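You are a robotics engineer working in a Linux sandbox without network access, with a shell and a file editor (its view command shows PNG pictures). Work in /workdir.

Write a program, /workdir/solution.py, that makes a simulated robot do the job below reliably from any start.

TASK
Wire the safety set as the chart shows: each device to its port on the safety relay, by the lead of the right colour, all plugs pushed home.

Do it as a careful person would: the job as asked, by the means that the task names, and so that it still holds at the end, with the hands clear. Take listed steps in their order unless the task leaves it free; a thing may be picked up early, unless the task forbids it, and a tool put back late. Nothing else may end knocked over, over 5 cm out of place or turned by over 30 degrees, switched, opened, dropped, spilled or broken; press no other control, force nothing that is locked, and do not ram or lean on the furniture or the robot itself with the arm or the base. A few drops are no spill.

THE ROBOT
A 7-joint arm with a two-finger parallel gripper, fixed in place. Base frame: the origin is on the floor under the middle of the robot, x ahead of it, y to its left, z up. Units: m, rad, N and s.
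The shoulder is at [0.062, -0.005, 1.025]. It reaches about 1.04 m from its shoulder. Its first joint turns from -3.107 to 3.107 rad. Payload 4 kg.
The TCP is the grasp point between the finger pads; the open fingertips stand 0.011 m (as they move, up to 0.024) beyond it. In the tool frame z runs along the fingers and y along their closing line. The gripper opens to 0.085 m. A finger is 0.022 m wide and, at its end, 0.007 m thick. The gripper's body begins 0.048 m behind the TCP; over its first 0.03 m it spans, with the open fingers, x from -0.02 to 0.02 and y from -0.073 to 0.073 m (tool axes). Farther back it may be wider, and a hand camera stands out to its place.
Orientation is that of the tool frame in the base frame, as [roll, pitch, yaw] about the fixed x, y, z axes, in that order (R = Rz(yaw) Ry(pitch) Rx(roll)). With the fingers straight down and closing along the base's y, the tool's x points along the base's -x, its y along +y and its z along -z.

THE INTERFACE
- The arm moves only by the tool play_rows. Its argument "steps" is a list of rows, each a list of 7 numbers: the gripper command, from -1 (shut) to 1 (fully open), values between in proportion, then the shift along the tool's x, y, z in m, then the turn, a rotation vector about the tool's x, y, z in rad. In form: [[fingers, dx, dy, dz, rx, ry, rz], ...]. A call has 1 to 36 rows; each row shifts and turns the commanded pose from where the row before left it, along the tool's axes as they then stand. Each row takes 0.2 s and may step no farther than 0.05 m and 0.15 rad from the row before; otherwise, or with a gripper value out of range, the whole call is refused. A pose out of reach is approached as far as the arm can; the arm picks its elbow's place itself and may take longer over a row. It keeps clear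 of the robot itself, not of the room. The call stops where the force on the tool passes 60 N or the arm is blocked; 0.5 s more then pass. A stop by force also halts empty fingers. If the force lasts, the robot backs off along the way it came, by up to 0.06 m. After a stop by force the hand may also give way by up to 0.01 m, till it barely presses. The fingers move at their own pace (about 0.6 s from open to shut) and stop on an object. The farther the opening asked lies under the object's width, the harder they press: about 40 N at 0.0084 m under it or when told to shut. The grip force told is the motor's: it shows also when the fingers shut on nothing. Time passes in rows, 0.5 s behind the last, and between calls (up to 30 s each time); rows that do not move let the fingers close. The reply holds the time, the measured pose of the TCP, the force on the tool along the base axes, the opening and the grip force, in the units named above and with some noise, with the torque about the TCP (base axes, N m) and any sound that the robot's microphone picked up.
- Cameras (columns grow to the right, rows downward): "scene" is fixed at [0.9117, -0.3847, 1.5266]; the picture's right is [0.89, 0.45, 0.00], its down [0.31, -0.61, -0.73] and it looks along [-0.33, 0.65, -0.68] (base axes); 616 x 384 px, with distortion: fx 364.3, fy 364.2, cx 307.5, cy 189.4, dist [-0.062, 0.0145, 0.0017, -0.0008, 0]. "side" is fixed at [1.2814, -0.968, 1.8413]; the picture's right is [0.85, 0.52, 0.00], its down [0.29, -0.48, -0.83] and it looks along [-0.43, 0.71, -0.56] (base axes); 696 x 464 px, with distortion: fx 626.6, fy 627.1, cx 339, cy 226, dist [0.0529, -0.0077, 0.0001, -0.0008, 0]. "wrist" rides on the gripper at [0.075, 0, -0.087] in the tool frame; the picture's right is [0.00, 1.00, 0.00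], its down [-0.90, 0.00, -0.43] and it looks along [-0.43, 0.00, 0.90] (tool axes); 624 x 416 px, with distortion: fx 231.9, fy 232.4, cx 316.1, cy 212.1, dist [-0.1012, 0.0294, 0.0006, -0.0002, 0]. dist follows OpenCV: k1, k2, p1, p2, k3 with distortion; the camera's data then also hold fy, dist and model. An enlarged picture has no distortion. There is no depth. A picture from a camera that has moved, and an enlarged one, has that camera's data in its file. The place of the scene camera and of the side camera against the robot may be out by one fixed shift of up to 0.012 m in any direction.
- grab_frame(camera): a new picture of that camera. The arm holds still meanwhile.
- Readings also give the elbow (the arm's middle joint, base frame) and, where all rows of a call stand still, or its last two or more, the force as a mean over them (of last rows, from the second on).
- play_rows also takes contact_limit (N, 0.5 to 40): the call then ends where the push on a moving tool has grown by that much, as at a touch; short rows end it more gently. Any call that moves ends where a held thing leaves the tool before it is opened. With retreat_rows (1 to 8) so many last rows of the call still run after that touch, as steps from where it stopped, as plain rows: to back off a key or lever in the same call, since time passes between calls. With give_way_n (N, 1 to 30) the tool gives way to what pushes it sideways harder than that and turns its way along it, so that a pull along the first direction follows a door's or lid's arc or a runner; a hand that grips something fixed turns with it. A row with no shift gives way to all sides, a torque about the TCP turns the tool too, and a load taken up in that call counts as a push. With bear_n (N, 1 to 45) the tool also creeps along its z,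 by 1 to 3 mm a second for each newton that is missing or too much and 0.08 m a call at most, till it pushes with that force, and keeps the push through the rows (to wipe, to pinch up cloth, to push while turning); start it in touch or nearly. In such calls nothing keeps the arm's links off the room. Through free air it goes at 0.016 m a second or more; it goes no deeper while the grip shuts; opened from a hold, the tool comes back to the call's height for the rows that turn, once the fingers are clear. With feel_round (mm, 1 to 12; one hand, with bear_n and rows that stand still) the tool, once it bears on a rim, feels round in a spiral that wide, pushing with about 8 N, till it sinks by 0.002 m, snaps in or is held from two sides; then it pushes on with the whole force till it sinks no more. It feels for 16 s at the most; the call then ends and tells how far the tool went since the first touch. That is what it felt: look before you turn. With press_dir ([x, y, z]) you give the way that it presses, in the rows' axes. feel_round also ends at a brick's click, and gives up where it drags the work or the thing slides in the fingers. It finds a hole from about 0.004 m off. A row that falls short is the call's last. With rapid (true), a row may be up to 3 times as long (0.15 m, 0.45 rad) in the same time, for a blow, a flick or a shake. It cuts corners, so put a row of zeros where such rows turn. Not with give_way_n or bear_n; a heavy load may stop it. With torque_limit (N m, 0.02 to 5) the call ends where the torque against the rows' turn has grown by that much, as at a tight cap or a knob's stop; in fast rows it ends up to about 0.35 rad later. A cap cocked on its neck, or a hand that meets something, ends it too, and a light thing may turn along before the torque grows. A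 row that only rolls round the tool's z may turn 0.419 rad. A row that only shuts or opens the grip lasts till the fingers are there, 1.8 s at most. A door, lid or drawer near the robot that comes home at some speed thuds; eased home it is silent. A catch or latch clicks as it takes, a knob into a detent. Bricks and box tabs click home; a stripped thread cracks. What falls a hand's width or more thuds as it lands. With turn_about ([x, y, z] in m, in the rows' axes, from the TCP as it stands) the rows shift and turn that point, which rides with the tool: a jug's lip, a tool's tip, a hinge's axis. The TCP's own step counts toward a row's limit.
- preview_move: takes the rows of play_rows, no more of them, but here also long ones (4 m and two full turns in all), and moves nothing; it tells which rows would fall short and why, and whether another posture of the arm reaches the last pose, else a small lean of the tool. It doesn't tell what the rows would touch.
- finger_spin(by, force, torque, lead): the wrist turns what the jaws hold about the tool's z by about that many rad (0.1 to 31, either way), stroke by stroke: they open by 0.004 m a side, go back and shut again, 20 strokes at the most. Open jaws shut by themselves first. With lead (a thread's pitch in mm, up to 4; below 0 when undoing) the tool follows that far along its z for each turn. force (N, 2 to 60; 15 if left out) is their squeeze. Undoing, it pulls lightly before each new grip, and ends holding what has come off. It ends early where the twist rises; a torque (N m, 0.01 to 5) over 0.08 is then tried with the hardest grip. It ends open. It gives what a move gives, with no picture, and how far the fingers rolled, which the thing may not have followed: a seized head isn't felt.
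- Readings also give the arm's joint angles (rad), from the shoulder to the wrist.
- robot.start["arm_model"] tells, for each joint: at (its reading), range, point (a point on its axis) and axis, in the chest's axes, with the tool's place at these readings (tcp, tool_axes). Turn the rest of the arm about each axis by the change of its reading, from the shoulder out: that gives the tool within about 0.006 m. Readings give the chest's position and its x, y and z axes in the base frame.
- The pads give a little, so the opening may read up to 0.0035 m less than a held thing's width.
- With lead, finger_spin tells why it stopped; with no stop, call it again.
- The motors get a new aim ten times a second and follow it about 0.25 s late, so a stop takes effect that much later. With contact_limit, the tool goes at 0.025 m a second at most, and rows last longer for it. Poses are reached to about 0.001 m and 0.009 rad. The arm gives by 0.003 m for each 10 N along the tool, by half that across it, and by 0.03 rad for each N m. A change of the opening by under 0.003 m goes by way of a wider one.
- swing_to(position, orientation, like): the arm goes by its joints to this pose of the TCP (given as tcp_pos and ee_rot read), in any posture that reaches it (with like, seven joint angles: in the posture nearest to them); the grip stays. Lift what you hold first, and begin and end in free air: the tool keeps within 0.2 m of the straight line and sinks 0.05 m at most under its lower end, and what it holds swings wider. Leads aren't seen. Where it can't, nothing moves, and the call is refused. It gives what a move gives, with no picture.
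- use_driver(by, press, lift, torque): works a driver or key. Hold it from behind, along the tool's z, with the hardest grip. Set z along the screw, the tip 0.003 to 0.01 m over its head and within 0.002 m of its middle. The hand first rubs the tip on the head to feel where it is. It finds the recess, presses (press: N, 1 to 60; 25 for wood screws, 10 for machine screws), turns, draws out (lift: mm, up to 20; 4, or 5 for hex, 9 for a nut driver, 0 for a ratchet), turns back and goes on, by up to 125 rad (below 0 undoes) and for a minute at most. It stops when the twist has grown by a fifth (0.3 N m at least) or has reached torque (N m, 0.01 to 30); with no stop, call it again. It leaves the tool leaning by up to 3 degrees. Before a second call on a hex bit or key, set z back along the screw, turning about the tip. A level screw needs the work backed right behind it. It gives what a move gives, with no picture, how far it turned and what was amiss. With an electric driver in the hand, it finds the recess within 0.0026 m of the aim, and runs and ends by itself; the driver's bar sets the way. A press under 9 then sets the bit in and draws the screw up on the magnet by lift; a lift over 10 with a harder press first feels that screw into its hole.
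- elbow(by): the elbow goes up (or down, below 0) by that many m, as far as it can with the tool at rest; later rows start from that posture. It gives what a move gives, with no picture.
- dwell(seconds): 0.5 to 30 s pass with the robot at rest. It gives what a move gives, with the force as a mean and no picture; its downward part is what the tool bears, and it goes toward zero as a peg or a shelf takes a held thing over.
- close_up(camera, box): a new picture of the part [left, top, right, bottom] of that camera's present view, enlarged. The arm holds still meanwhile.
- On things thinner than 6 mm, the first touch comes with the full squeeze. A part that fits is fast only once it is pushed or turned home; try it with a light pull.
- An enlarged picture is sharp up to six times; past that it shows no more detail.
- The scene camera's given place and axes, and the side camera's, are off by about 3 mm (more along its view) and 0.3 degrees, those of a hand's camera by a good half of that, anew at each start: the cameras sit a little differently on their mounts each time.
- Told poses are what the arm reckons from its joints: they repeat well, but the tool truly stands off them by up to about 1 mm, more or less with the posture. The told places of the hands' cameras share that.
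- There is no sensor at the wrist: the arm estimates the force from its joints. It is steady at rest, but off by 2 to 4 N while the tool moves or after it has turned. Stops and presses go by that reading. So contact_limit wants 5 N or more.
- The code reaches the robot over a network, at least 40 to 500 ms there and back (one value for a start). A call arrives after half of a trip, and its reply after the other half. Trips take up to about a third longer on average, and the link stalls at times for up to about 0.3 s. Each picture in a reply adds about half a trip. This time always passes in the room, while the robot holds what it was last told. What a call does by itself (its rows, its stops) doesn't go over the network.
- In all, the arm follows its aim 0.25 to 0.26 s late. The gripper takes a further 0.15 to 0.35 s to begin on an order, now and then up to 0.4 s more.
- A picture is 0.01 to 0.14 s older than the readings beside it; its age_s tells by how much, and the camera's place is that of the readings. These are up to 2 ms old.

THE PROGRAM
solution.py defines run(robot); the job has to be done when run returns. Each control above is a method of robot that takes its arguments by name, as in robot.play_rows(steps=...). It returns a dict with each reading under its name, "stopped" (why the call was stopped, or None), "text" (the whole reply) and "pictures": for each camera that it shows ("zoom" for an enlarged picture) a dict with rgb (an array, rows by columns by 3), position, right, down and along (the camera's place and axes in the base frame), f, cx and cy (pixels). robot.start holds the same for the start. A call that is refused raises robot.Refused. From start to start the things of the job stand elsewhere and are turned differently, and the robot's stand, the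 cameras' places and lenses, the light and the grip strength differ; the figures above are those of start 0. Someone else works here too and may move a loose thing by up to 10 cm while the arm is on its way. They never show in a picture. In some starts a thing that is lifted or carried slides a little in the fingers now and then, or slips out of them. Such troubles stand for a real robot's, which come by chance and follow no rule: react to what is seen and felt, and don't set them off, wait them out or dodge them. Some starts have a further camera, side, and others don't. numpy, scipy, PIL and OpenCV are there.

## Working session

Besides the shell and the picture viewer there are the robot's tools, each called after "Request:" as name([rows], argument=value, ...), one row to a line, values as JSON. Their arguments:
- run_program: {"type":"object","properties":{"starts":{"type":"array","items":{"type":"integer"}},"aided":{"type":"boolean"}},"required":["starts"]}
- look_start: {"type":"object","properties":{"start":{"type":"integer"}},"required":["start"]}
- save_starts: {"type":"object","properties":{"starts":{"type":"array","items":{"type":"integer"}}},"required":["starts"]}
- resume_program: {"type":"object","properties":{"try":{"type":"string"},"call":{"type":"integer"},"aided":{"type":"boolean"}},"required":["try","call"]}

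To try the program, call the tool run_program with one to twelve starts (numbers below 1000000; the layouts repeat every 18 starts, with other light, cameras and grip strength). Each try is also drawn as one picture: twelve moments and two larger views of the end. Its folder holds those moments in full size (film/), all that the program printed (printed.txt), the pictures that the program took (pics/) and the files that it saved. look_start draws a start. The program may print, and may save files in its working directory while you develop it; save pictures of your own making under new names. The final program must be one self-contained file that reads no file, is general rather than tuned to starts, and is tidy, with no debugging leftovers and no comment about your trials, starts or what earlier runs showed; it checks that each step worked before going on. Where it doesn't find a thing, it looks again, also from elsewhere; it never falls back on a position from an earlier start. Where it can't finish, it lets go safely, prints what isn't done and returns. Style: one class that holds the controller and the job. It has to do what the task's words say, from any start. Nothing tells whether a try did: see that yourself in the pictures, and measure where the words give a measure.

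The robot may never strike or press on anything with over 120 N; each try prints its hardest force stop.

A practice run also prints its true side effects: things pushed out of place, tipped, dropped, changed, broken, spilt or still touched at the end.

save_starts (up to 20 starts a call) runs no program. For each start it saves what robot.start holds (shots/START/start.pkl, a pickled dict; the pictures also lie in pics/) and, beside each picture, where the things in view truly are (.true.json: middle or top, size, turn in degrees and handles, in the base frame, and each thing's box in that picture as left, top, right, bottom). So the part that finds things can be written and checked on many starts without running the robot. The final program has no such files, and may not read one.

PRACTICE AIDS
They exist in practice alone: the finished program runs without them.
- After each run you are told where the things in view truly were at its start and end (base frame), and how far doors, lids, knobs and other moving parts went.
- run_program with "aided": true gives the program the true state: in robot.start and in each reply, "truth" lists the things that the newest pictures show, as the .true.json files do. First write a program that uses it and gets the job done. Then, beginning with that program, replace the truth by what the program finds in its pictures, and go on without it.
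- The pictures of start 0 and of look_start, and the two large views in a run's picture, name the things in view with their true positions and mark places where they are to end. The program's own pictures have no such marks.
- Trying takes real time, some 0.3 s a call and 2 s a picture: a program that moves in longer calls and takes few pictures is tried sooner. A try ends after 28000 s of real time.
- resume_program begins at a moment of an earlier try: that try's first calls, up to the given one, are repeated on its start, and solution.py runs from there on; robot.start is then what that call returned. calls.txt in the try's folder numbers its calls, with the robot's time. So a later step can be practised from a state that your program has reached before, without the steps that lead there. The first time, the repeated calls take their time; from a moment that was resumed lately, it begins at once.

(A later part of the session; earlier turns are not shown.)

Request:
run_program(starts=[216,220,221,222,223,224,225,227,228,229,231,233], aided=false)

```text
start 216: the program ran to its end; ended at 824 s after 461 calls; force stops 0; side effects: none; picture: runs/030_start216/film.png
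truly, at the start (base frame, m): yellow lead middle [0.587, 0.078, 0.743]; yellow plug middle [0.689, 0.126, 0.748], turned -79.0 degrees; yellow plug middle [0.7, 0.072, 0.748], turned -79.0 degrees; blue lead middle [0.224, 0.701, 0.743]; blue plug middle [0.29, 0.793, 0.748], turned -50.0 degrees; blue plug middle [0.326, 0.75, 0.748], turned -50.0 degrees; red lead middle [0.379, 0.609, 0.744]; red plug middle [0.45, 0.668, 0.748], turned -39.0 degrees; red plug middle [0.493, 0.632, 0.748], turned -39.0 degrees; orange lead middle [0.4, 0.344, 0.743]; orange plug middle [0.245, 0.464, 0.748], turned -133.0 degrees; orange plug middle [0.556, 0.226, 0.748], turned 58.0 degrees; green lead middle [0.851, -0.004, 0.743]; green plug middle [0.858, 0.109, 0.748], turned -18.0 degrees; green plug middle [0.91, 0.092, 0.748], turned -18.0 degrees; wiring chart middle [0.789, 0.442, 0.873], turned -36.0 degrees
truly, at the end (base frame, m): yellow lead middle [0.317, 0.367, 0.76]; yellow plug middle [0.324, 0.501, 0.778], turned -45.0 degrees; yellow plug middle [0.448, 0.376, 0.778], turned -45.0 degrees; blue lead middle [0.367, 0.318, 0.758]; blue plug middle [0.373, 0.451, 0.778], turned -45.0 degrees; blue plug middle [0.499, 0.325, 0.777], turned -45.0 degrees; red lead middle [0.43, 0.272, 0.758]; red plug middle [0.423, 0.402, 0.778], turned -45.0 degrees; red plug middle [0.574, 0.25, 0.778], turned -45.0 degrees; orange lead middle [0.484, 0.212, 0.756]; orange plug middle [0.622, 0.202, 0.778], turned 134.0 degrees; orange plug middle [0.474, 0.351, 0.778], turned 135.0 degrees; green lead middle [0.53, 0.162, 0.759]; green plug middle [0.525, 0.3, 0.778], turned -45.0 degrees; green plug middle [0.67, 0.154, 0.778], turned -45.0 degrees; wiring chart middle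 [0.789, 0.442, 0.873], turned -36.0 degrees
All leads are wired and pushed home.

start 220: the program ran to its end; ended at 806 s after 379 calls; force stops 0; side effects: none; picture: runs/030_start220/film.png
truly, at the start (base frame, m): yellow lead middle [0.571, -0.382, 0.743]; yellow plug middle [0.685, -0.381, 0.748], turned -107.0 degrees; yellow plug middle [0.669, -0.433, 0.748], turned -107.0 degrees; blue lead middle [0.402, 0.406, 0.743]; blue plug middle [0.515, 0.396, 0.748], turned -109.0 degrees; blue plug middle [0.497, 0.343, 0.748], turned -109.0 degrees; red lead middle [0.49, 0.282, 0.743]; red plug middle [0.587, 0.341, 0.748], turned -73.0 degrees; red plug middle [0.603, 0.288, 0.748], turned -73.0 degrees; orange lead middle [0.445, -0.023, 0.743]; orange plug middle [0.423, 0.172, 0.748], turned -179.0 degrees; orange plug middle [0.469, -0.217, 0.748], turned 12.0 degrees; green lead middle [0.552, -0.551, 0.743]; green plug middle [0.66, -0.516, 0.748], turned -86.0 degrees; green plug middle [0.664, -0.571, 0.748], turned -86.0 degrees
truly, at the end (base frame, m): yellow lead middle [0.384, 0.083, 0.762]; yellow plug middle [0.483, 0.175, 0.778], turned -90.0 degrees; yellow plug middle [0.483, -0.001, 0.778], turned -90.0 degrees; blue lead middle [0.384, 0.016, 0.759]; blue plug middle [0.483, 0.105, 0.778], turned -90.0 degrees; blue plug middle [0.483, -0.073, 0.778], turned -90.0 degrees; red lead middle [0.392, -0.072, 0.758]; red plug middle [0.483, 0.035, 0.778], turned -90.0 degrees; red plug middle [0.483, -0.179, 0.778], turned -90.0 degrees; orange lead middle [0.392, -0.142, 0.756]; orange plug middle [0.483, -0.247, 0.778], turned 90.0 degrees; orange plug middle [0.483, -0.037, 0.778], turned 90.0 degrees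; green lead middle [0.388, -0.211, 0.759]; green plug middle [0.483, -0.109, 0.777], turned -89.0 degrees; green plug middle [0.483, -0.315, 0.778], turned -90.0 degrees
All leads are wired and pushed home.

start 221: the program ran to its end; ended at 1035 s after 484 calls; force stops 0; side effects: none; picture: runs/030_start221/film.png
truly, at the start (base frame, m): yellow lead middle [0.6, -0.272, 0.761]; yellow plug middle [0.679, -0.194, 0.748], turned -65.0 degrees; yellow plug middle [0.703, -0.245, 0.748], turned -65.0 degrees; blue lead middle [0.53, 0.477, 0.744]; blue plug middle [0.637, 0.515, 0.748], turned -84.0 degrees; blue plug middle [0.642, 0.46, 0.748], turned -88.0 degrees; red lead middle [0.461, 0.417, 0.746]; red plug middle [0.57, 0.411, 0.748], turned -111.0 degrees; red plug middle [0.559, 0.354, 0.748], turned -107.0 degrees; orange lead middle [0.367, 0.076, 0.743]; orange plug middle [0.347, 0.271, 0.748], turned -179.0 degrees; orange plug middle [0.39, -0.118, 0.748], turned 11.0 degrees; green lead middle [0.406, -0.348, 0.743]; green plug middle [0.513, -0.387, 0.748], turned -125.0 degrees; green plug middle [0.481, -0.433, 0.748], turned -125.0 degrees
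truly, at the end (base frame, m): yellow lead middle [0.384, 0.185, 0.775]; yellow plug middle [0.483, 0.275, 0.778], turned -90.0 degrees; yellow plug middle [0.483, 0.099, 0.778], turned -90.0 degrees; blue lead middle [0.428, 0.124, 0.775]; blue plug middle [0.483, 0.027, 0.778], turned -90.0 degrees; blue plug middle [0.483, 0.205, 0.778], turned -90.0 degrees; red lead middle [0.392, 0.03, 0.758]; red plug middle [0.483, 0.135, 0.778], turned -90.0 degrees; red plug middle [0.483, -0.079, 0.778], turned -90.0 degrees; orange lead middle [0.392, -0.044, 0.755]; orange plug middle [0.483, -0.147, 0.778], turned 89.0 degrees; orange plug middle [0.483, 0.063, 0.778], turned 90.0 degrees; green lead middle [0.389, -0.11, 0.759]; green plug middle [0.483, -0.009, 0.778], turned -90.0 degrees; green plug middle [0.483, -0.215, 0.778], turned -90.0 degrees; wiring chart middle [0.773, 0.076, 0.873], turned -81.0 degrees
All leads are wired and pushed home.

start 222: the program ran to its end; ended at 681 s after 361 calls; force stops 0; side effects: none; picture: runs/030_start222/film.png
truly, at the start (base frame, m): yellow lead middle [0.757, 0.251, 0.743]; yellow plug middle [0.845, 0.321, 0.748], turned -66.0 degrees; yellow plug middle [0.868, 0.271, 0.748], turned -66.0 degrees; blue lead middle [0.078, 0.667, 0.743]; blue plug middle [0.122, 0.771, 0.748], turned -37.0 degrees; blue plug middle [0.166, 0.738, 0.748], turned -37.0 degrees; red lead middle [0.166, 0.534, 0.743]; red plug middle [0.154, 0.647, 0.748], turned -9.0 degrees; red plug middle [0.209, 0.638, 0.748], turned -9.0 degrees; orange lead middle [0.38, 0.38, 0.743]; orange plug middle [0.225, 0.501, 0.748], turned -133.0 degrees; orange plug middle [0.536, 0.262, 0.748], turned 58.0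 degrees; green lead middle [0.649, 0.061, 0.743]; green plug middle [0.749, 0.114, 0.748], turned -76.0 degrees; green plug middle [0.762, 0.06, 0.748], turned -76.0 degrees
truly, at the end (base frame, m): yellow lead middle [0.284, 0.471, 0.76]; yellow plug middle [0.288, 0.607, 0.778], turned -45.0 degrees; yellow plug middle [0.412, 0.482, 0.777], turned -45.0 degrees; blue lead middle [0.332, 0.424, 0.758]; blue plug middle [0.338, 0.557, 0.778], turned -45.0 degrees; blue plug middle [0.464, 0.431, 0.778], turned -45.0 degrees; red lead middle [0.399, 0.367, 0.757]; red plug middle [0.387, 0.508, 0.778], turned -45.0 degrees; red plug middle [0.539, 0.356, 0.778], turned -45.0 degrees; orange lead middle [0.45, 0.316, 0.757]; orange plug middle [0.587, 0.308, 0.778], turned 135.0 degrees; orange plug middle [0.438, 0.457, 0.778], turned 136.0 degrees; green lead middle [0.495, 0.267, 0.759]; green plug middle [0.489, 0.406, 0.777], turned -45.0 degrees; green plug middle [0.635, 0.26, 0.778], turned -45.0 degrees; wiring chart middle [0.709, 0.606, 0.873], turned -35.0 degrees
All leads are wired and pushed home.

start 223: the program ran to its end; ended at 782 s after 385 calls; force stops 0; side effects: none; picture: runs/030_start223/film.png
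truly, at the start (base frame, m): yellow lead middle [0.809, 0.097, 0.743]; yellow plug middle [0.865, 0.195, 0.748], turned -44.0 degrees; yellow plug middle [0.905, 0.156, 0.748], turned -44.0 degrees; blue lead middle [0.311, 0.653, 0.743]; red lead middle [0.236, 0.518, 0.743]; red plug middle [0.278, 0.623, 0.748], turned -37.0 degrees; red plug middle [0.323, 0.589, 0.748], turned -37.0 degrees; orange lead middle [0.399, 0.312, 0.743]; orange plug middle [0.226, 0.404, 0.748], turned -123.0 degrees; orange plug middle [0.573, 0.223, 0.748], turned 68.0 degrees; green lead middle [0.813, -0.101, 0.743]; green plug middle [0.809, 0.012, 0.748], turned -12.0 degrees; green plug middle [0.863, 0.0, 0.748], turned -12.0 degrees
truly, at the end (base frame, m): yellow lead middle [0.317, 0.367, 0.76]; yellow plug middle [0.324, 0.501, 0.778], turned -45.0 degrees; yellow plug middle [0.448, 0.376, 0.778], turned -45.0 degrees; blue lead middle [0.367, 0.319, 0.757]; blue plug middle [0.373, 0.451, 0.778], turned -45.0 degrees; blue plug middle [0.499, 0.325, 0.778], turned -45.0 degrees; red lead middle [0.487, 0.296, 0.765]; red plug middle [0.574, 0.25, 0.778], turned -45.0 degrees; red plug middle [0.423, 0.402, 0.778], turned -45.0 degrees; orange lead middle [0.485, 0.212, 0.756]; orange plug middle [0.474, 0.351, 0.778], turned 134.0 degrees; orange plug middle [0.622, 0.202, 0.778], turned -44.0 degrees; green lead middle [0.529, 0.162, 0.758]; green plug middle [0.525, 0.3, 0.778], turned -45.0 degrees; green plug middle [0.67, 0.154, 0.777], turned -44.0 degrees; wiring chart middle [0.776, 0.54, 0.873], turned -51.0 degrees
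All leads are wired and pushed home.

start 224: the program ran to its end; ended at 1600 s after 741 calls; force stops 0; side effects: none; picture: runs/030_start224/film.png
truly, at the start (base frame, m): yellow lead middle [0.801, 0.065, 0.743]; yellow plug middle [0.795, 0.178, 0.748], turned -12.0 degrees; yellow plug middle [0.85, 0.167, 0.748], turned -12.0 degrees; blue lead middle [0.199, 0.694, 0.743]; blue plug middle [0.265, 0.786, 0.748], turned -50.0 degrees; blue plug middle [0.301, 0.743, 0.748], turned -50.0 degrees; red lead middle [0.363, 0.568, 0.747]; red plug middle [0.399, 0.605, 0.748], turned -8.0 degrees; red plug middle [0.454, 0.597, 0.748], turned -8.0 degrees; orange lead middle [0.398, 0.266, 0.743]; orange plug middle [0.258, 0.403, 0.748], turned -139.0 degrees; orange plug middle [0.54, 0.131, 0.748], turned 51.0 degrees; green lead middle [0.805, -0.013, 0.745]; green plug middle [0.875, 0.076, 0.748], turned -53.0 degrees; green plug middle [0.91, 0.032, 0.748], turned -52.0 degrees; wiring chart middle [0.697, 0.471, 0.873], turned -52.0 degrees
truly, at the end (base frame, m): yellow lead middle [0.867, 0.202, 0.743]; yellow plug middle [0.863, 0.313, 0.748], turned -11.0 degrees; yellow plug middle [0.884, 0.308, 0.748], turned 5.0 degrees; blue lead middle [0.334, 0.278, 0.751]; blue plug middle [0.314, 0.429, 0.748], turned -13.0 degrees; blue plug middle [0.464, 0.29, 0.778], turned -45.0 degrees; red lead middle [0.395, 0.237, 0.762]; red plug middle [0.388, 0.366, 0.778], turned -45.0 degrees; red plug middle [0.539, 0.215, 0.778], turned -45.0 degrees; orange lead middle [0.45, 0.175, 0.756]; orange plug middle [0.438, 0.315, 0.778], turned -45.0 degrees; orange plug middle [0.587, 0.167, 0.778], turned 135.0 degrees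; green lead middle [0.94, 0.139, 0.743]; green plug middle [0.989, 0.252, 0.748], turned -42.0 degrees; green plug middle [1.066, 0.149, 0.748], turned -71.0 degrees; wiring chart middle [0.697, 0.471, 0.873], turned -52.0 degrees
dev stop KeyboardInterrupt('dev limit') ['yellow', 'blue', 'green']

start 225: the program ran to its end; ended at 875 s after 458 calls; force stops 0; side effects: none; picture: runs/030_start225/film.png
truly, at the start (base frame, m): yellow lead middle [0.588, -0.383, 0.743]; yellow plug middle [0.703, -0.387, 0.748], turned -111.0 degrees; yellow plug middle [0.684, -0.438, 0.748], turned -111.0 degrees; blue lead middle [0.442, 0.413, 0.743]; blue plug middle [0.551, 0.442, 0.748], turned -84.0 degrees; blue plug middle [0.552, 0.389, 0.748], turned -92.0 degrees; red lead middle [0.482, 0.314, 0.743]; red plug middle [0.596, 0.304, 0.748], turned -105.0 degrees; red plug middle [0.576, 0.253, 0.748], turned -111.0 degrees; orange lead middle [0.372, -0.006, 0.743]; orange plug middle [0.377, 0.189, 0.748], turned 174.0 degrees; orange plug middle [0.37, -0.202, 0.748], turned 4.0 degrees; green lead middle [0.365, -0.497, 0.743]; green plug middle [0.478, -0.482, 0.748], turned -97.0 degrees; green plug middle [0.471, -0.537, 0.748], turned -97.0 degrees
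truly, at the end (base frame, m): yellow lead middle [0.384, 0.082, 0.761]; yellow plug middle [0.483, 0.175, 0.778], turned -90.0 degrees; yellow plug middle [0.483, -0.001, 0.778], turned -90.0 degrees; blue lead middle [0.384, 0.017, 0.759]; blue plug middle [0.483, 0.105, 0.778], turned -90.0 degrees; blue plug middle [0.483, -0.073, 0.778], turned -90.0 degrees; red lead middle [0.391, -0.071, 0.758]; red plug middle [0.483, 0.035, 0.778], turned -90.0 degrees; red plug middle [0.483, -0.179, 0.778], turned -90.0 degrees; orange lead middle [0.391, -0.142, 0.756]; orange plug middle [0.483, -0.247, 0.778], turned 86.0 degrees; orange plug middle [0.483, -0.037, 0.778], turned 90.0 degrees; green lead middle [0.388, -0.213, 0.758]; green plug middle [0.483, -0.109, 0.778], turned -90.0 degrees; green plug middle [0.482, -0.316, 0.777], turned -89.0 degrees; wiring chart middle [0.736, 0.029, 0.873], turned -93.0 degrees
All leads are wired and pushed home.

start 227: the program ran to its end; ended at 961 s after 435 calls; force stops 0; side effects: none; picture: runs/030_start227/film.png
truly, at the start (base frame, m): yellow lead middle [0.551, -0.477, 0.743]; yellow plug middle [0.666, -0.469, 0.748], turned -105.0 degrees; yellow plug middle [0.652, -0.522, 0.748], turned -105.0 degrees; blue lead middle [0.451, 0.354, 0.743]; blue plug middle [0.564, 0.339, 0.748], turned -111.0 degrees; blue plug middle [0.543, 0.288, 0.748], turned -111.0 degrees; red lead middle [0.58, 0.152, 0.743]; red plug middle [0.66, 0.227, 0.748], turned -55.0 degrees; red plug middle [0.691, 0.182, 0.748], turned -55.0 degrees; orange lead middle [0.377, -0.098, 0.743]; orange plug middle [0.39, 0.098, 0.748], turned 171.0 degrees; orange plug middle [0.368, -0.293, 0.748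], turned 2.0 degrees; green lead middle [0.349, -0.611, 0.743]; green plug middle [0.454, -0.57, 0.748], turned -83.0 degrees; green plug middle [0.461, -0.625, 0.748], turned -83.0 degrees; wiring chart middle [0.792, -0.159, 0.873], turned -107.0 degrees
truly, at the end (base frame, m): yellow lead middle [0.384, -0.019, 0.761]; yellow plug middle [0.483, 0.075, 0.778], turned -90.0 degrees; yellow plug middle [0.483, -0.101, 0.777], turned -90.0 degrees; blue lead middle [0.385, -0.085, 0.758]; blue plug middle [0.483, 0.005, 0.778], turned -90.0 degrees; blue plug middle [0.483, -0.173, 0.778], turned -90.0 degrees; red lead middle [0.392, -0.17, 0.756]; red plug middle [0.483, -0.065, 0.778], turned -90.0 degrees; red plug middle [0.483, -0.279, 0.778], turned -90.0 degrees; orange lead middle [0.393, -0.244, 0.756]; orange plug middle [0.483, -0.137, 0.778], turned 89.0 degrees; orange plug middle [0.483, -0.347, 0.778], turned -89.0 degrees; green lead middle [0.389, -0.309, 0.759]; green plug middle [0.483, -0.209, 0.778], turned -90.0 degrees; green plug middle [0.483, -0.415, 0.778], turned -90.0 degrees; wiring chart middle [0.792, -0.159, 0.873], turned -107.0 degrees
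All leads are wired and pushed home.

start 228: the program ran to its end; ended at 832 s after 417 calls; force stops 0; side effects: none; picture: runs/030_start228/film.png
truly, at the start (base frame, m): yellow lead middle [0.624, 0.196, 0.743]; yellow plug middle [0.699, 0.281, 0.748], turned -56.0 degrees; yellow plug middle [0.73, 0.235, 0.748], turned -56.0 degrees; blue lead middle [-0.006, 0.674, 0.743]; blue plug middle [0.036, 0.779, 0.748], turned -36.0 degrees; blue plug middle [0.081, 0.747, 0.748], turned -36.0 degrees; red lead middle [0.192, 0.714, 0.743]; red plug middle [0.225, 0.823, 0.748], turned -31.0 degrees; red plug middle [0.272, 0.794, 0.748], turned -31.0 degrees; orange lead middle [0.3, 0.425, 0.743]; orange plug middle [0.193, 0.589, 0.748], turned -152.0 degrees; orange plug middle [0.41, 0.263, 0.748], turned 39.0 degrees; green lead middle [0.723, 0.093, 0.743]; green plug middle [0.772, 0.196, 0.748], turned -40.0 degrees; green plug middle [0.815, 0.161, 0.748], turned -40.0 degrees
truly, at the end (base frame, m): yellow lead middle [0.212, 0.472, 0.76]; yellow plug middle [0.218, 0.607, 0.778], turned -45.0 degrees; yellow plug middle [0.342, 0.482, 0.778], turned -45.0 degrees; blue lead middle [0.261, 0.425, 0.758]; blue plug middle [0.267, 0.557, 0.778], turned -45.0 degrees; blue plug middle [0.393, 0.431, 0.778], turned -45.0 degrees; red lead middle [0.327, 0.369, 0.757]; red plug middle [0.317, 0.508, 0.778], turned -45.0 degrees; red plug middle [0.468, 0.356, 0.778], turned -45.0 degrees; orange lead middle [0.379, 0.317, 0.757]; orange plug middle [0.516, 0.308, 0.778], turned 135.0 degrees; orange plug middle [0.368, 0.457, 0.778], turned 134.0 degrees; green lead middle [0.423, 0.268, 0.76]; green plug middle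 [0.419, 0.406, 0.778], turned -45.0 degrees; green plug middle [0.564, 0.26, 0.778], turned -45.0 degrees; wiring chart middle [0.715, 0.562, 0.873], turned -28.0 degrees
All leads are wired and pushed home.

start 229: the program ran to its end; ended at 741 s after 395 calls; force stops 0; side effects: none; picture: runs/030_start229/film.png
truly, at the start (base frame, m): yellow lead middle [0.666, 0.196, 0.743]; yellow plug middle [0.752, 0.272, 0.748], turned -67.0 degrees; yellow plug middle [0.773, 0.222, 0.748], turned -67.0 degrees; blue lead middle [0.127, 0.766, 0.743]; blue plug middle [0.202, 0.851, 0.748], turned -56.0 degrees; blue plug middle [0.233, 0.805, 0.748], turned -56.0 degrees; red lead middle [0.151, 0.551, 0.743]; red plug middle [0.158, 0.664, 0.748], turned -18.0 degrees; red plug middle [0.211, 0.646, 0.748], turned -18.0 degrees; orange lead middle [0.311, 0.333, 0.743]; orange plug middle [0.149, 0.443, 0.748], turned -129.0 degrees; orange plug middle [0.474, 0.224, 0.748], turned 61.0 degrees; green lead middle [0.686, -0.05, 0.743]; green plug middle [0.71, 0.061, 0.748], turned -27.0 degrees; green plug middle [0.76, 0.036, 0.748], turned -27.0 degrees
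truly, at the end (base frame, m): yellow lead middle [0.213, 0.401, 0.761]; yellow plug middle [0.218, 0.536, 0.778], turned -45.0 degrees; yellow plug middle [0.342, 0.412, 0.778], turned -45.0 degrees; blue lead middle [0.261, 0.353, 0.758]; blue plug middle [0.267, 0.486, 0.778], turned -45.0 degrees; blue plug middle [0.393, 0.361, 0.778], turned -45.0 degrees; red lead middle [0.328, 0.297, 0.758]; red plug middle [0.317, 0.437, 0.778], turned -45.0 degrees; red plug middle [0.468, 0.286, 0.778], turned -45.0 degrees; orange lead middle [0.378, 0.247, 0.756]; orange plug middle [0.516, 0.238, 0.778], turned 134.0 degrees; orange plug middle [0.368, 0.386, 0.778], turned 135.0 degrees; green lead middle [0.423, 0.197, 0.76]; green plug middle [0.419, 0.335, 0.778], turned -45.0 degrees; green plug middle [0.564, 0.189, 0.778], turned -45.0 degrees; wiring chart middle [0.528, 0.609, 0.873], turned -48.0 degrees
All leads are wired and pushed home.

start 231: the program ran to its end; ended at 1162 s after 574 calls; force stops 0; side effects: none; picture: runs/030_start231/film.png
truly, at the start (base frame, m): yellow lead middle [0.769, 0.214, 0.745]; yellow plug middle [0.755, 0.321, 0.748], turned -47.0 degrees; yellow plug middle [0.793, 0.281, 0.748], turned -47.0 degrees; blue lead middle [0.146, 0.703, 0.743]; blue plug middle [0.251, 0.746, 0.748], turned -82.0 degrees; blue plug middle [0.259, 0.691, 0.748], turned -82.0 degrees; red lead middle [0.279, 0.628, 0.743]; red plug middle [0.352, 0.713, 0.748], turned -55.0 degrees; red plug middle [0.384, 0.668, 0.748], turned -55.0 degrees; orange lead middle [0.467, 0.245, 0.743]; orange plug middle [0.313, 0.366, 0.748], turned -133.0 degrees; orange plug middle [0.623, 0.127, 0.748], turned 58.0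 degrees; green lead middle [0.735, -0.039, 0.743]; green plug middle [0.821, 0.035, 0.748], turned -64.0 degrees; green plug middle [0.846, -0.015, 0.748], turned -64.0 degrees
truly, at the end (base frame, m): yellow lead middle [0.34, 0.359, 0.764]; yellow plug middle [0.324, 0.501, 0.778], turned -45.0 degrees; yellow plug middle [0.448, 0.376, 0.778], turned -45.0 degrees; blue lead middle [0.367, 0.318, 0.758]; blue plug middle [0.373, 0.451, 0.778], turned -45.0 degrees; blue plug middle [0.499, 0.325, 0.778], turned -45.0 degrees; red lead middle [0.435, 0.261, 0.757]; red plug middle [0.423, 0.402, 0.778], turned -45.0 degrees; red plug middle [0.574, 0.25, 0.778], turned -45.0 degrees; orange lead middle [0.486, 0.212, 0.756]; orange plug middle [0.474, 0.351, 0.778], turned 135.0 degrees; orange plug middle [0.622, 0.202, 0.778], turned -45.0 degrees; green lead middle [0.53, 0.162, 0.76]; green plug middle [0.525, 0.3, 0.778], turned -45.0 degrees; green plug middle [0.67, 0.154, 0.778], turned -44.0 degrees
All leads are wired and pushed home.

start 233: the program ran to its end; ended at 720 s after 395 calls; force stops 0; side effects: none; picture: runs/030_start233/film.png
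truly, at the start (base frame, m): yellow lead middle [0.556, -0.387, 0.743]; yellow plug middle [0.669, -0.385, 0.748], turned -104.0 degrees; yellow plug middle [0.656, -0.439, 0.748], turned -104.0 degrees; blue lead middle [0.57, 0.364, 0.743]; blue plug middle [0.667, 0.423, 0.748], turned -73.0 degrees; blue plug middle [0.684, 0.37, 0.748], turned -73.0 degrees; red lead middle [0.577, 0.289, 0.743]; red plug middle [0.687, 0.317, 0.748], turned -90.0 degrees; red plug middle [0.686, 0.261, 0.748], turned -91.0 degrees; orange lead middle [0.386, -0.034, 0.743]; orange plug middle [0.445, 0.152, 0.748], turned 158.0 degrees; orange plug middle [0.33, -0.222, 0.748], turned -12.0 degrees; green lead middle [0.517, -0.5, 0.743]; green plug middle [0.625, -0.535, 0.748], turned -123.0 degrees; green plug middle [0.595, -0.582, 0.748], turned -123.0 degrees; wiring chart middle [0.789, -0.096, 0.873], turned -89.0 degrees
truly, at the end (base frame, m): yellow lead middle [0.384, 0.084, 0.76]; yellow plug middle [0.483, 0.175, 0.778], turned -90.0 degrees; yellow plug middle [0.483, -0.001, 0.778], turned -90.0 degrees; blue lead middle [0.384, 0.017, 0.758]; blue plug middle [0.483, 0.105, 0.778], turned -90.0 degrees; blue plug middle [0.483, -0.073, 0.778], turned -90.0 degrees; red lead middle [0.392, -0.073, 0.757]; red plug middle [0.483, 0.035, 0.778], turned -89.0 degrees; red plug middle [0.483, -0.179, 0.778], turned -90.0 degrees; orange lead middle [0.392, -0.142, 0.757]; orange plug middle [0.483, -0.247, 0.778], turned 90.0 degrees; orange plug middle [0.483, -0.037, 0.778], turned 95.0 degrees; green lead middle [0.389, -0.211, 0.76]; green plug middle [0.483, -0.109, 0.778], turned -90.0 degrees; green plug middle [0.483, -0.315, 0.778], turned -90.0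 degrees; wiring chart middle [0.789, -0.095, 0.873], turned -89.0 degrees
All leads are wired and pushed home.
```

```bash
cd /workdir; W=240 ./L 30 224 | cut -c1-260 | head -60
```

```text
 TOUCH
92 orange: pick(-0.08,-0.20,-1.5 c0.0) #27 first(-0.1 -0.21 1.0 0.0) h1.6 push0.0
156 orange: pick(-0.11,0.11,1.3 c-1.0) #36 second(0.0) h0.7 push-0.3
208 red: pick(0.07,0.27,4.7 t0.2 cable-0.192 lie-5.4) park([-0.1 0.11] 1.57 1.46)
272 red: pick(-0.11,0.25,2.9 c1.0) #54 first(-0.1 -0.142 1.0 0.0) h7.4 push-0.5
354 red: pick(-0.11,0.12,2.7 c1.0) #63 second(0.072) h2.3 push0.0
420 blue: pick(0.19,0.40,-0.1 t0.2 c1.0) #72 fit0.73 first(-0.1 -0.036 1.0 0.0) h-1.9 push-0.2
482 blue: pick(-0.07,0.14,0.6 cable0.059 c-1.0) ~0.0 missed 0.0
523 blue: pick(-0.08,0.13,0.6 cable0.064 c-1.0) missed 0.0
561 blue: pick(-0.06,0.14,0.6 cable0.044 c-1.0) missed 0.0
598 yellow: pick(0.16,-0.40,0.5 o22 t0.2 c1.0) #94 missed 0.0
637 yellow: pick(0.17,-0.40,0.5 o22 t0.2 c1.0) #99 missed 0.0
674 yellow: pick(0.11,-0.43,0.3 t0.3 cable0.059 c0.9) missed 0.0
712 green: pick(0.12,-0.48,-0.1 t0.4 c-1.0) #109 missed 0.0
746 green: pick(0.12,-0.48,-0.1 t0.4 c-1.0) #114 fit0.74 missed 0.0
781 green: pick(-0.02,-0.46,6.2 cable0.134 c-1.0) missed 0.0
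815 blue: NOGRIP pull(-0.036)
848 blue: NOGRIP pull(-0.036)
880 blue: NOGRIP pull(-0.036)
912 yellow: pick(0.11,-0.43,0.3 t0.3 cable0.06 c0.9) missed 0.0
950 yellow: pick(0.13,-0.42,0.3 t0.4 cable0.044 c0.7) missed 0.0
986 yellow: pick(0.13,-0.42,0.3 t0.4 cable0.044 c0.8) missed 0.0
1021 green: pick(-0.02,-0.46,6.2 cable0.134 c-1.0) missed 0.0
1054 green: pick(-0.03,-0.46,6.3 cable0.144 c-1.0) missed 0.0
1089 green: pick(-0.04,-0.46,0.0 cable0.149 c-1.0) missed 0.0
1123 blue: NOGRIP pull(-0.036)
1156 blue: NOGRIP pull(-0.036)
1188 blue: NOGRIP pull(-0.036)
1220 yellow: pick(0.03,-0.42,0.1 cable0.124 c-0.0) missed 0.0
1254 yellow: pick(0.10,-0.44,0.4 t0.4 cable0.069 c1.0) missed 0.0 slide#179yellow:[0.0029,0.0019],green:[0.0038,0.001]
1291 green: pick(0.03,-0.44,0.2 o38 cable0.149 c-1.0) missed 0.0 slide#182yellow:[0.0025,0.],green:[0.005,-0.001]
1322 green: pick(0.15,-0.49,5.9 o38 t0.4 cable0.144 c1.0) missed 0.0
1353 yellow: pick(0.17,-0.37,0.1 t0.3 cable0.115 c0.1) missed 0.0
1388 green: pick(0.16,-0.50,5.7 t0.4 cable0.149 c1.0) missed 0.0
1423 blue: NOGRIP pull(-0.036)
1456 blue: NOGRIP pull(-0.036)
1488 blue: NOGRIP pull(-0.036)
1520 yellow: pick(0.17,-0.37,0.1 t0.3 cable0.124 c0.2) missed 0.0
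1555 yellow: pick(0.16,-0.38,0.2 t0.3 cable0.144 c0.5) missed 0.0
1590 yellow: pick(0.20,-0.35,0.3 t0.4 cable0.06 c-1.0) return self.play([(pose[:3], tool_axes(*pose[3:])) for pose in map(self.leaned, path[1:])], **option ~~~~~~~~~^^^^^^^^^^^^^^^^^^^^^^^^^^^^^^^^^^^^^^^^^^^^^^^^^^^^^^^^^^^^^^^^^^^^^^^^^^^
```

View /workdir/runs/030_start224/film.png

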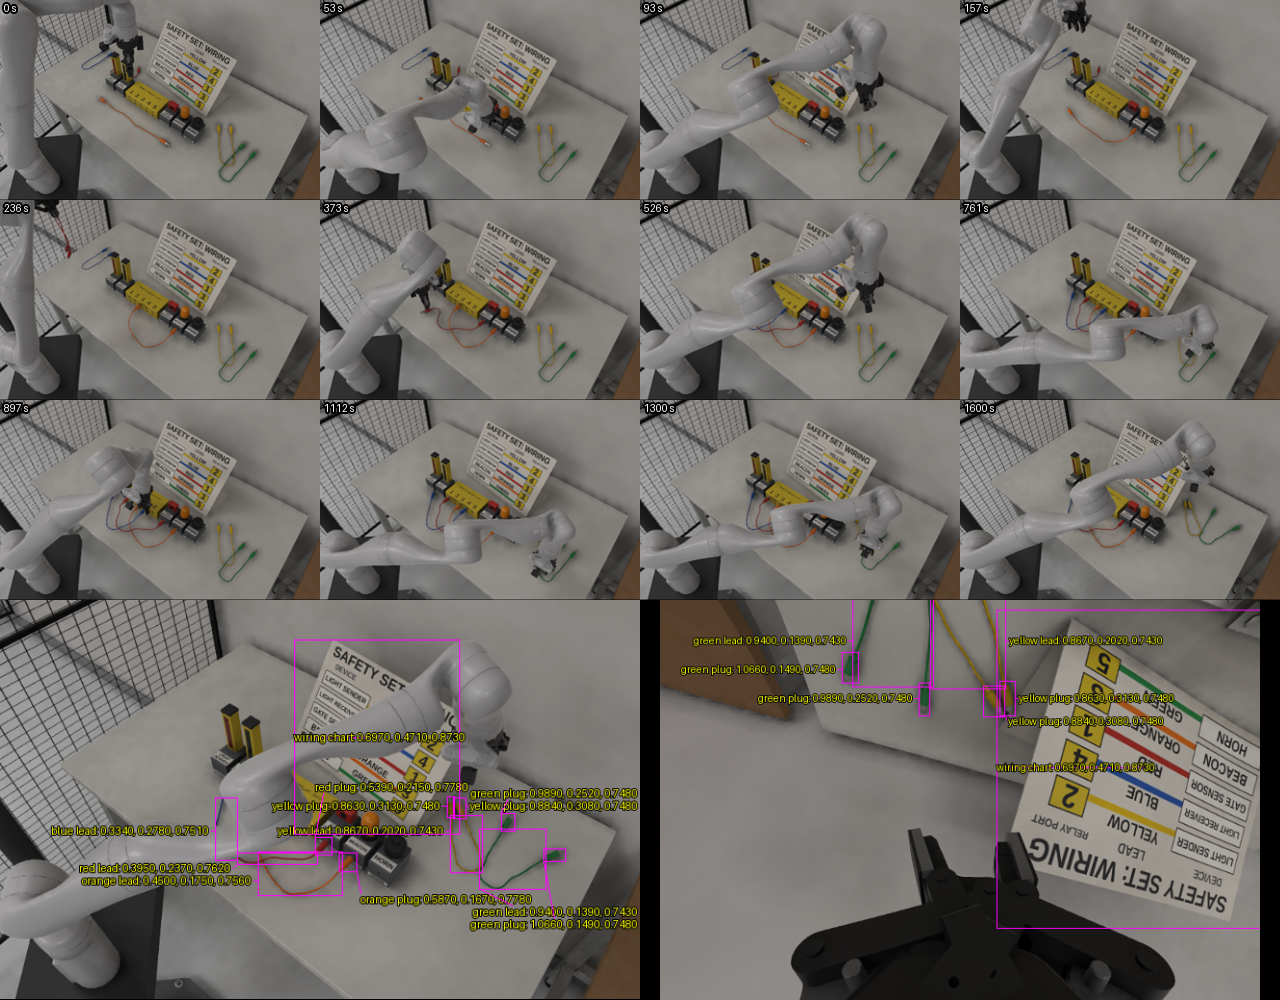

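```bash
cd /workdir && awk '/^STEP 482/{f=1} f{print} /^STEP 598/{exit}' runs/030_start224/log.txt | cut -c1-250; cat v2.py
```

```text
# v2.py cols width run:start:k[r] ...
import sys
from dv import *
ims = []
for a in sys.argv[3:]:
    r, s, k = a.split(':')
    v = lv((int(r), int(s)), int(k.rstrip('r')))
    ims.append(bgr(v['rgb'], a) if k.endswith('r') else draw_map(v, [box_corners(b) for b in RACK_BOXES], f"{a} t{v['t']:.0f}", False))
show(ims, int(sys.argv[1]), int(sys.argv[2]) or None)
```

```bash
cd /workdir && awk '/^STEP 48[0-9]/{f=1} f{print} /^STEP 59[0-9]/{exit}' runs/030_start224/log.txt | cut -c1-230 | head -70
```

```text
STEP 484.1 blue 
  . 76 488.4 [-0.0659  0.0731  0.3094] err [-0.8 -0.  -0.6] ang [0.064 0.002 0.001] F [-1.8  0.6  0.6] gap 0.0222 J [ 0.1  0.6 -1.3  1.4 -2.5 -1.5 -0.5]
watch 78 490.5 [-0.08  0.07] ['blue'] 
grip 490.5 blue True
pick 490.5 blue [-0.0722  0.136   0.0021  0.5738] 0.028 0.0 0.0 0.0 0.059 -1.0 3.142
  . 78 493.8 [-0.0716  0.1366  0.3094] err [ 0.6  0.6 -0.6] ang [ 0.573 -0.003 -0.004] F [-0.4  1.   0.2] gap 0.0285 J [ 0.3  0.7 -1.4  1.4 -2.5 -1.6 -0.2]
  . 78 496.3 [-0.0723  0.1356  0.0645] err [-0.1 -0.4  0.4] ang [ 0.58  0.   -0.  ] F [0.6 2.5 0. ] gap 0.0285 J [ 0.3  1.  -1.1  1.8 -2.1 -1.1 -0.5]
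  . 79 498.2 [-0.0722  0.1363  0.0419] err [-0.1  0.5 -0.2] ang [ 0.572  0.003 -0.   ] F [0.1 0.6 0.9] gap 0.0285 J [ 0.4  1.  -1.1  1.8 -2.1 -1.  -0.6]
  . 79 499.9 [-0.072   0.1364  0.0244] err [0.1 0.6 0.3] ang [ 0.572  0.001 -0.001] F [ 0.9  0.5 -0.4] gap 0.0285 J [ 0.4  1.  -1.   1.8 -2.  -1.  -0.6]
  . 79 502.3 [-0.0717  0.1361  0.0246] err [ 0.4 -0.4  0.2] ang [ 0.572  0.001 -0.001] F [ 1.7  1.  -0.8] gap 0.0023 J [ 0.4  1.  -1.   1.8 -2.  -1.  -0.6]
  . 79 510.0 [-0.0718  0.1356  0.0242] err None ang [ 0.57  -0.001 -0.002] F [ 0.4  1.3 -1.4] gap 0.0 J [ 0.4  1.1 -1.1  1.8 -2.  -1.  -0.6]
  stroke 0.0
  missed 0.0
  . 79 516.4 [-0.0718  0.1356  0.0242] err [0. 0. 0.] ang [ 0.57  -0.001 -0.002] F [ 0.5  1.2 -1.5] gap 0.0 J [ 0.4  1.1 -1.1  1.8 -2.  -1.  -0.6]
  . 79 517.7 [-0.072   0.1355  0.0747] err [-0.2 -0.1  0.5] ang [ 0.57   0.001 -0.001] F [0.5 1.2 0.1] gap 0.0 J [ 0.3  1.  -1.1  1.8 -2.1 -1.1 -0.5]
  . 79 519.8 [-0.072   0.1351  0.31  ] err [ 0.  -0.4 -0. ] ang [ 0.57   0.001 -0.001] F [-0.6  1.  -0.8] gap 0.0 J [ 0.3  0.7 -1.4  1.4 -2.5 -1.6 -0.2]
  . 79 523.5 [ 0.0379 -0.3717  0.3073] err [ 1.1 -0.3 -2.7] ang [-0.648  0.157 -0.114] F [-0.7 -0.3  0.2] gap 0.0 J [-0.1  1.  -1.   0.5 -2.3 -1.6 -0.3]
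watch 81 525.5 [ 0.09 -0.41] ['yellow', 'green'] 
STEP 525.5 blue 
  . 81 529.9 [-0.1129  0.1042  0.3096] err [ 1.1  0.3 -0.4] ang [ 0.151 -0.003 -0.006] F [-0.5  0.9 -1.3] gap 0.0 J [ 0.1  0.6 -1.4  1.6 -2.6 -1.5 -0.6]
watch 83 532.0 [-0.13  0.1 ] ['blue'] 
grip 532.0 blue True
pick 532.0 blue [-0.0787  0.1331  0.0021  0.5591] 0.028 0.0 0.0 0.0 0.064 -1.0 3.142
  . 83 535.3 [-0.0787  0.1336  0.3096] err [ 0.   0.5 -0.4] ang [ 0.559  0.004 -0.001] F [0.7 0.7 0.3] gap 0.0 J [ 0.2  0.7 -1.4  1.4 -2.5 -1.6 -0.3]
  . 83 537.6 [-0.0794  0.1336  0.0637] err [-0.7  0.5 -0.4] ang [ 0.559 -0.     0.004] F [-1.3  0.2  0. ] gap 0.0 J [ 0.3  1.  -1.1  1.8 -2.1 -1.1 -0.6]
  . 84 539.5 [-0.0787  0.1329  0.0428] err [ 0.1 -0.2  0.7] ang [ 0.559 -0.     0.004] F [ 1.4 -0.6 -0.2] gap 0.0 J [ 0.3  1.  -1.1  1.8 -2.1 -1.  -0.6]
  . 84 541.2 [-0.0788  0.1327  0.0231] err [-0.  -0.4 -1. ] ang [ 0.559  0.005 -0.004] F [-0.8  0.7 -0.6] gap 0.0 J [ 0.4  1.  -1.1  1.9 -2.  -1.  -0.6]
  . 84 547.6 [-0.0786  0.1327  0.0232] err [0.1 0.  0.1] ang [ 0.559  0.005 -0.004] F [-0.1  0.8 -0.8] gap 0.0 J [ 0.4  1.  -1.1  1.9 -2.  -1.  -0.6]
  missed 0.0
  . 84 553.9 [-0.0786  0.1327  0.0232] err [0. 0. 0.] ang [ 0.559  0.005 -0.004] F [-0.8  1.1 -0.8] gap 0.0 J [ 0.4  1.  -1.1  1.9 -2.  -1.  -0.6]
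  . 84 555.3 [-0.0785  0.1328  0.074 ] err [0.1 0.1 0.8] ang [ 0.559  0.005 -0.004] F [-0.7 -0.  -0.3] gap 0.0 J [ 0.3  1.  -1.1  1.8 -2.1 -1.1 -0.5]
  . 84 557.3 [-0.0773  0.1339  0.3095] err [ 1.3  1.1 -0.5] ang [ 0.559  0.003 -0.005] F [-1.4  2.  -1.2] gap 0.0 J [ 0.2  0.7 -1.4  1.4 -2.4 -1.6 -0.3]
  . 84 561.0 [ 0.0371 -0.3719  0.309 ] err [ 0.  -0.6 -1. ] ang [-0.649  0.158 -0.121] F [-3.   0.2 -1.3] gap 0.0 J [-0.1  1.  -1.   0.6 -2.3 -1.6 -0.3]
watch 86 563.0 [ 0.09 -0.41] ['yellow', 'green'] 
STEP 563.0 blue 
  . 86 566.9 [-0.0771 -0.0081  0.3115] err [ 1.4 -0.2  1.5] ang [-0.119  0.001  0.006] F [-2.3  0.2  0.2] gap 0.0 J [-0.1  0.6 -1.3  1.4 -2.5 -1.5 -0.6]
watch 88 568.9 [-0.09 -0.01] ['red', 'orange', 'blue'] 
grip 568.9 blue True
pick 568.9 blue [-0.0628  0.1442  0.0021  0.5915] 0.028 0.0 0.0 0.0 0.044 -1.0 3.142
  . 88 572.7 [-0.0629  0.1447  0.3096] err [-0.1  0.5 -0.4] ang [ 0.593 -0.004 -0.006] F [-1.6  3.  -1.1] gap 0.0 J [ 0.3  0.7 -1.4  1.4 -2.4 -1.6 -0.3]
  . 88 575.0 [-0.063   0.1452  0.0638] err [-0.2  1.  -0.3] ang [0.592 0.002 0.003] F [-2.1  1.2 -0.7] gap 0.0 J [ 0.4  1.  -1.1  1.8 -2.1 -1.1 -0.5]
  . 89 576.9 [-0.0625  0.1435  0.0422] err [-0.  -0.3  0.1] ang [ 0.592 -0.001  0.001] F [-1.8  1.4 -1.5] gap 0.0 J [ 0.4  1.1 -1.1  1.8 -2.  -1.1 -0.5]
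  . 89 578.6 [-0.0624  0.1437  0.0239] err [ 0.1 -0.1 -0.2] ang [ 0.592 -0.001  0.001] F [ 0.3 -0.4  0.5] gap 0.0 J [ 0.4  1.1 -1.1  1.8 -2.  -1.  -0.6]
  . 89 585.0 [-0.0624  0.1436  0.024 ] err [ 0.1 -0.1  0.1] ang [ 0.591 -0.001  0.001] F [ 0.3 -0.3  0.7] gap 0.0 J [ 0.4  1.1 -1.1  1.8 -2.  -1.  -0.6]
  missed 0.0
  . 89 591.3 [-0.0624  0.1437  0.024 ] err [-0.1  0.1  0. ] ang [ 0.591 -0.001  0.001] F [0.7 0.  1.4] gap 0.0 J [ 0.4  1.1 -1.1  1.8 -2.  -1.  -0.6]
  . 89 592.6 [-0.0625  0.144   0.0743] err [-0.1  0.4  0.3] ang [0.591 0.001 0.002] F [-0.3 -0.8 -0.4] gap 0.0 J [ 0.4  1.  -1.2  1.8 -2.1 -1.1 -0.5]
  . 89 594.7 [-0.0626  0.1449  0.3099] err [-0.1  0.8 -0.1] ang [0.591 0.001 0.002] F [ 0.3 -0.6  1.4] gap 0.0 J [ 0.3  0.7 -1.4  1.4 -2.4 -1.6 -0.3]
  . 89 598.6 [ 0.036  -0.3718  0.3113] err [-0.9 -0.7  1.3] ang [-0.655  0.162 -0.124] F [-0.1 -0.1  1. ] gap 0.0 J [-0.1  1.  -1.1  0.6 -2.2 -1.6 -0.3]
watch 91 600.5 [ 0.09 -0.41] ['yellow', 'green'] 
STEP 600.5 yellow 
  . 91 602.4 [ 0.0375 -0.3712  0.3101] err [0.5 0.  0.1] ang [-0.646  0.151 -0.122] F [ 0.6 -0.9  0.9] gap 0.0 J [-0.1  1.  -1.1  0.5 -2.2 -1.7 -0.3]
watch 93 604.4 [ 0.09 -0.41] ['yellow', 'green'] 
grip 604.4 yellow True
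pick 604.4 yellow [ 0.1646 -0.3978  0.0078  0.5384] 0.022 0.2 -0.19 0.0 0.0 0.981 3.142
  . 93 608.9 [ 0.1581 -0.3974  0.3107] err [-0.6 -0.9  0.7] ang [ 0.535  0.437 -0.169] F [ 0.1  0.7 -0.5] gap 0.0 J [ 0.1  1.1 -1.2  0.3 -2.1 -1.4  1. ]
  . 93 610.7 [ 0.1582 -0.397   0.3106] err None ang [ 0.534  0.44  -0.17 ] F [-0.3  1.3  0.8] gap 0.0 J [ 0.1  1.1 -0.9  0.3 -2.4 -1.4  1. ]
  elbow 1.21 0.91
  . 93 613.8 [ 0.1587 -0.3966  0.069 ] err [ 0.  -0.1 -0. ] ang [ 0.54   0.269 -0.059] F [-0.8 -1.2  1.6] gap 0.0 J [ 0.1  1.4 -0.8  0.3 -2.4 -1.3  1. ]
  fit 94 [ 0.1642 -0.3989  0.0073  0.5814  0.0203] 1.0
  . 94 615.8 [ 0.1578 -0.3983  0.0479] err [-0.  -0.3  0.9] ang [ 0.579  0.271 -0.049] F [0.8 0.1 0.2] gap 0.0 J [ 0.1  1.4 -0.8  0.3 -2.4 -1.3  1.1]
  . 94 617.5 [ 0.1578 -0.3986  0.0288] err [-0.1 -0.5 -0.2] ang [ 0.586  0.272 -0.048] F [-2.8  1.1  0.3] gap 0.0 J [ 0.1  1.4 -0.8  0.3 -2.4 -1.2  1.1]
  . 94 623.9 [ 0.1578 -0.3986  0.029 ] err [0.  0.  0.2] ang [ 0.586  0.272 -0.048] F [-2.9  1.1  1. ] gap 0.0 J [ 0.1  1.4 -0.8  0.3 -2.4 -1.2  1.1]
  missed 0.0
  . 94 630.2 [ 0.1578 -0.3986  0.029 ] err [0. 0. 0.] ang [ 0.586  0.272 -0.048] F [-2.3  0.8  0.9] gap 0.0 J [ 0.1  1.4 -0.8  0.3 -2.4 -1.2  1.1]
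  . 94 631.6 [ 0.1571 -0.3987  0.0786] err [-0.7 -0.1 -0.4] ang [ 0.586  0.272 -0.048] F [-2.1 -0.1  1.3] gap 0.0 J [ 0.1  1.4 -0.8  0.3 -2.4 -1.3  1.1]
  . 94 634.5 [ 0.1584 -0.3974  0.3085] err [ 1.3  1.3 -1.5] ang [ 0.589  0.452 -0.175] F [ 0.7 -0.1  0.8] gap 0.0 J [ 0.   1.1 -0.9  0.4 -2.4 -1.4  1.1]
  . 94 637.6 [ 0.0362 -0.3709  0.3109] err [-0.8 -0.3  0.9] ang [-0.653  0.159 -0.12 ] F [-0.8 -0.2 -0.4] gap 0.0 J [-0.   0.9 -0.7  0.6 -2.6 -1.6 -0.2]
watch 96 639.6 [ 0.09 -0.41] ['yellow', 'green'] 
STEP 639.6 yellow 
```

```bash
cd /workdir && python3 v2.py 3 420 30:224:78r 30:224:79r 30:224:81r 30:224:83r 30:224:84r 30:224:93r; ls runs/030_start224/film; grep -l "gap 0.0 J" runs/0[23]*/log.txt | while read f; do echo $f $(grep -c "gap 0.0 J" $f); done | sort -k2 -n | tail -5
```

```text
00_0s.png
01_53s.png
02_93s.png
03_157s.png
04_236s.png
05_373s.png
06_526s.png
07_761s.png
08_897s.png
09_1112s.png
10_1300s.png
11_1600s.png
runs/030_start231/log.txt 5
runs/024_start47/log.txt 6
runs/025_start26/log.txt 7
runs/024_start45/log.txt 32
runs/030_start224/log.txt 313
```

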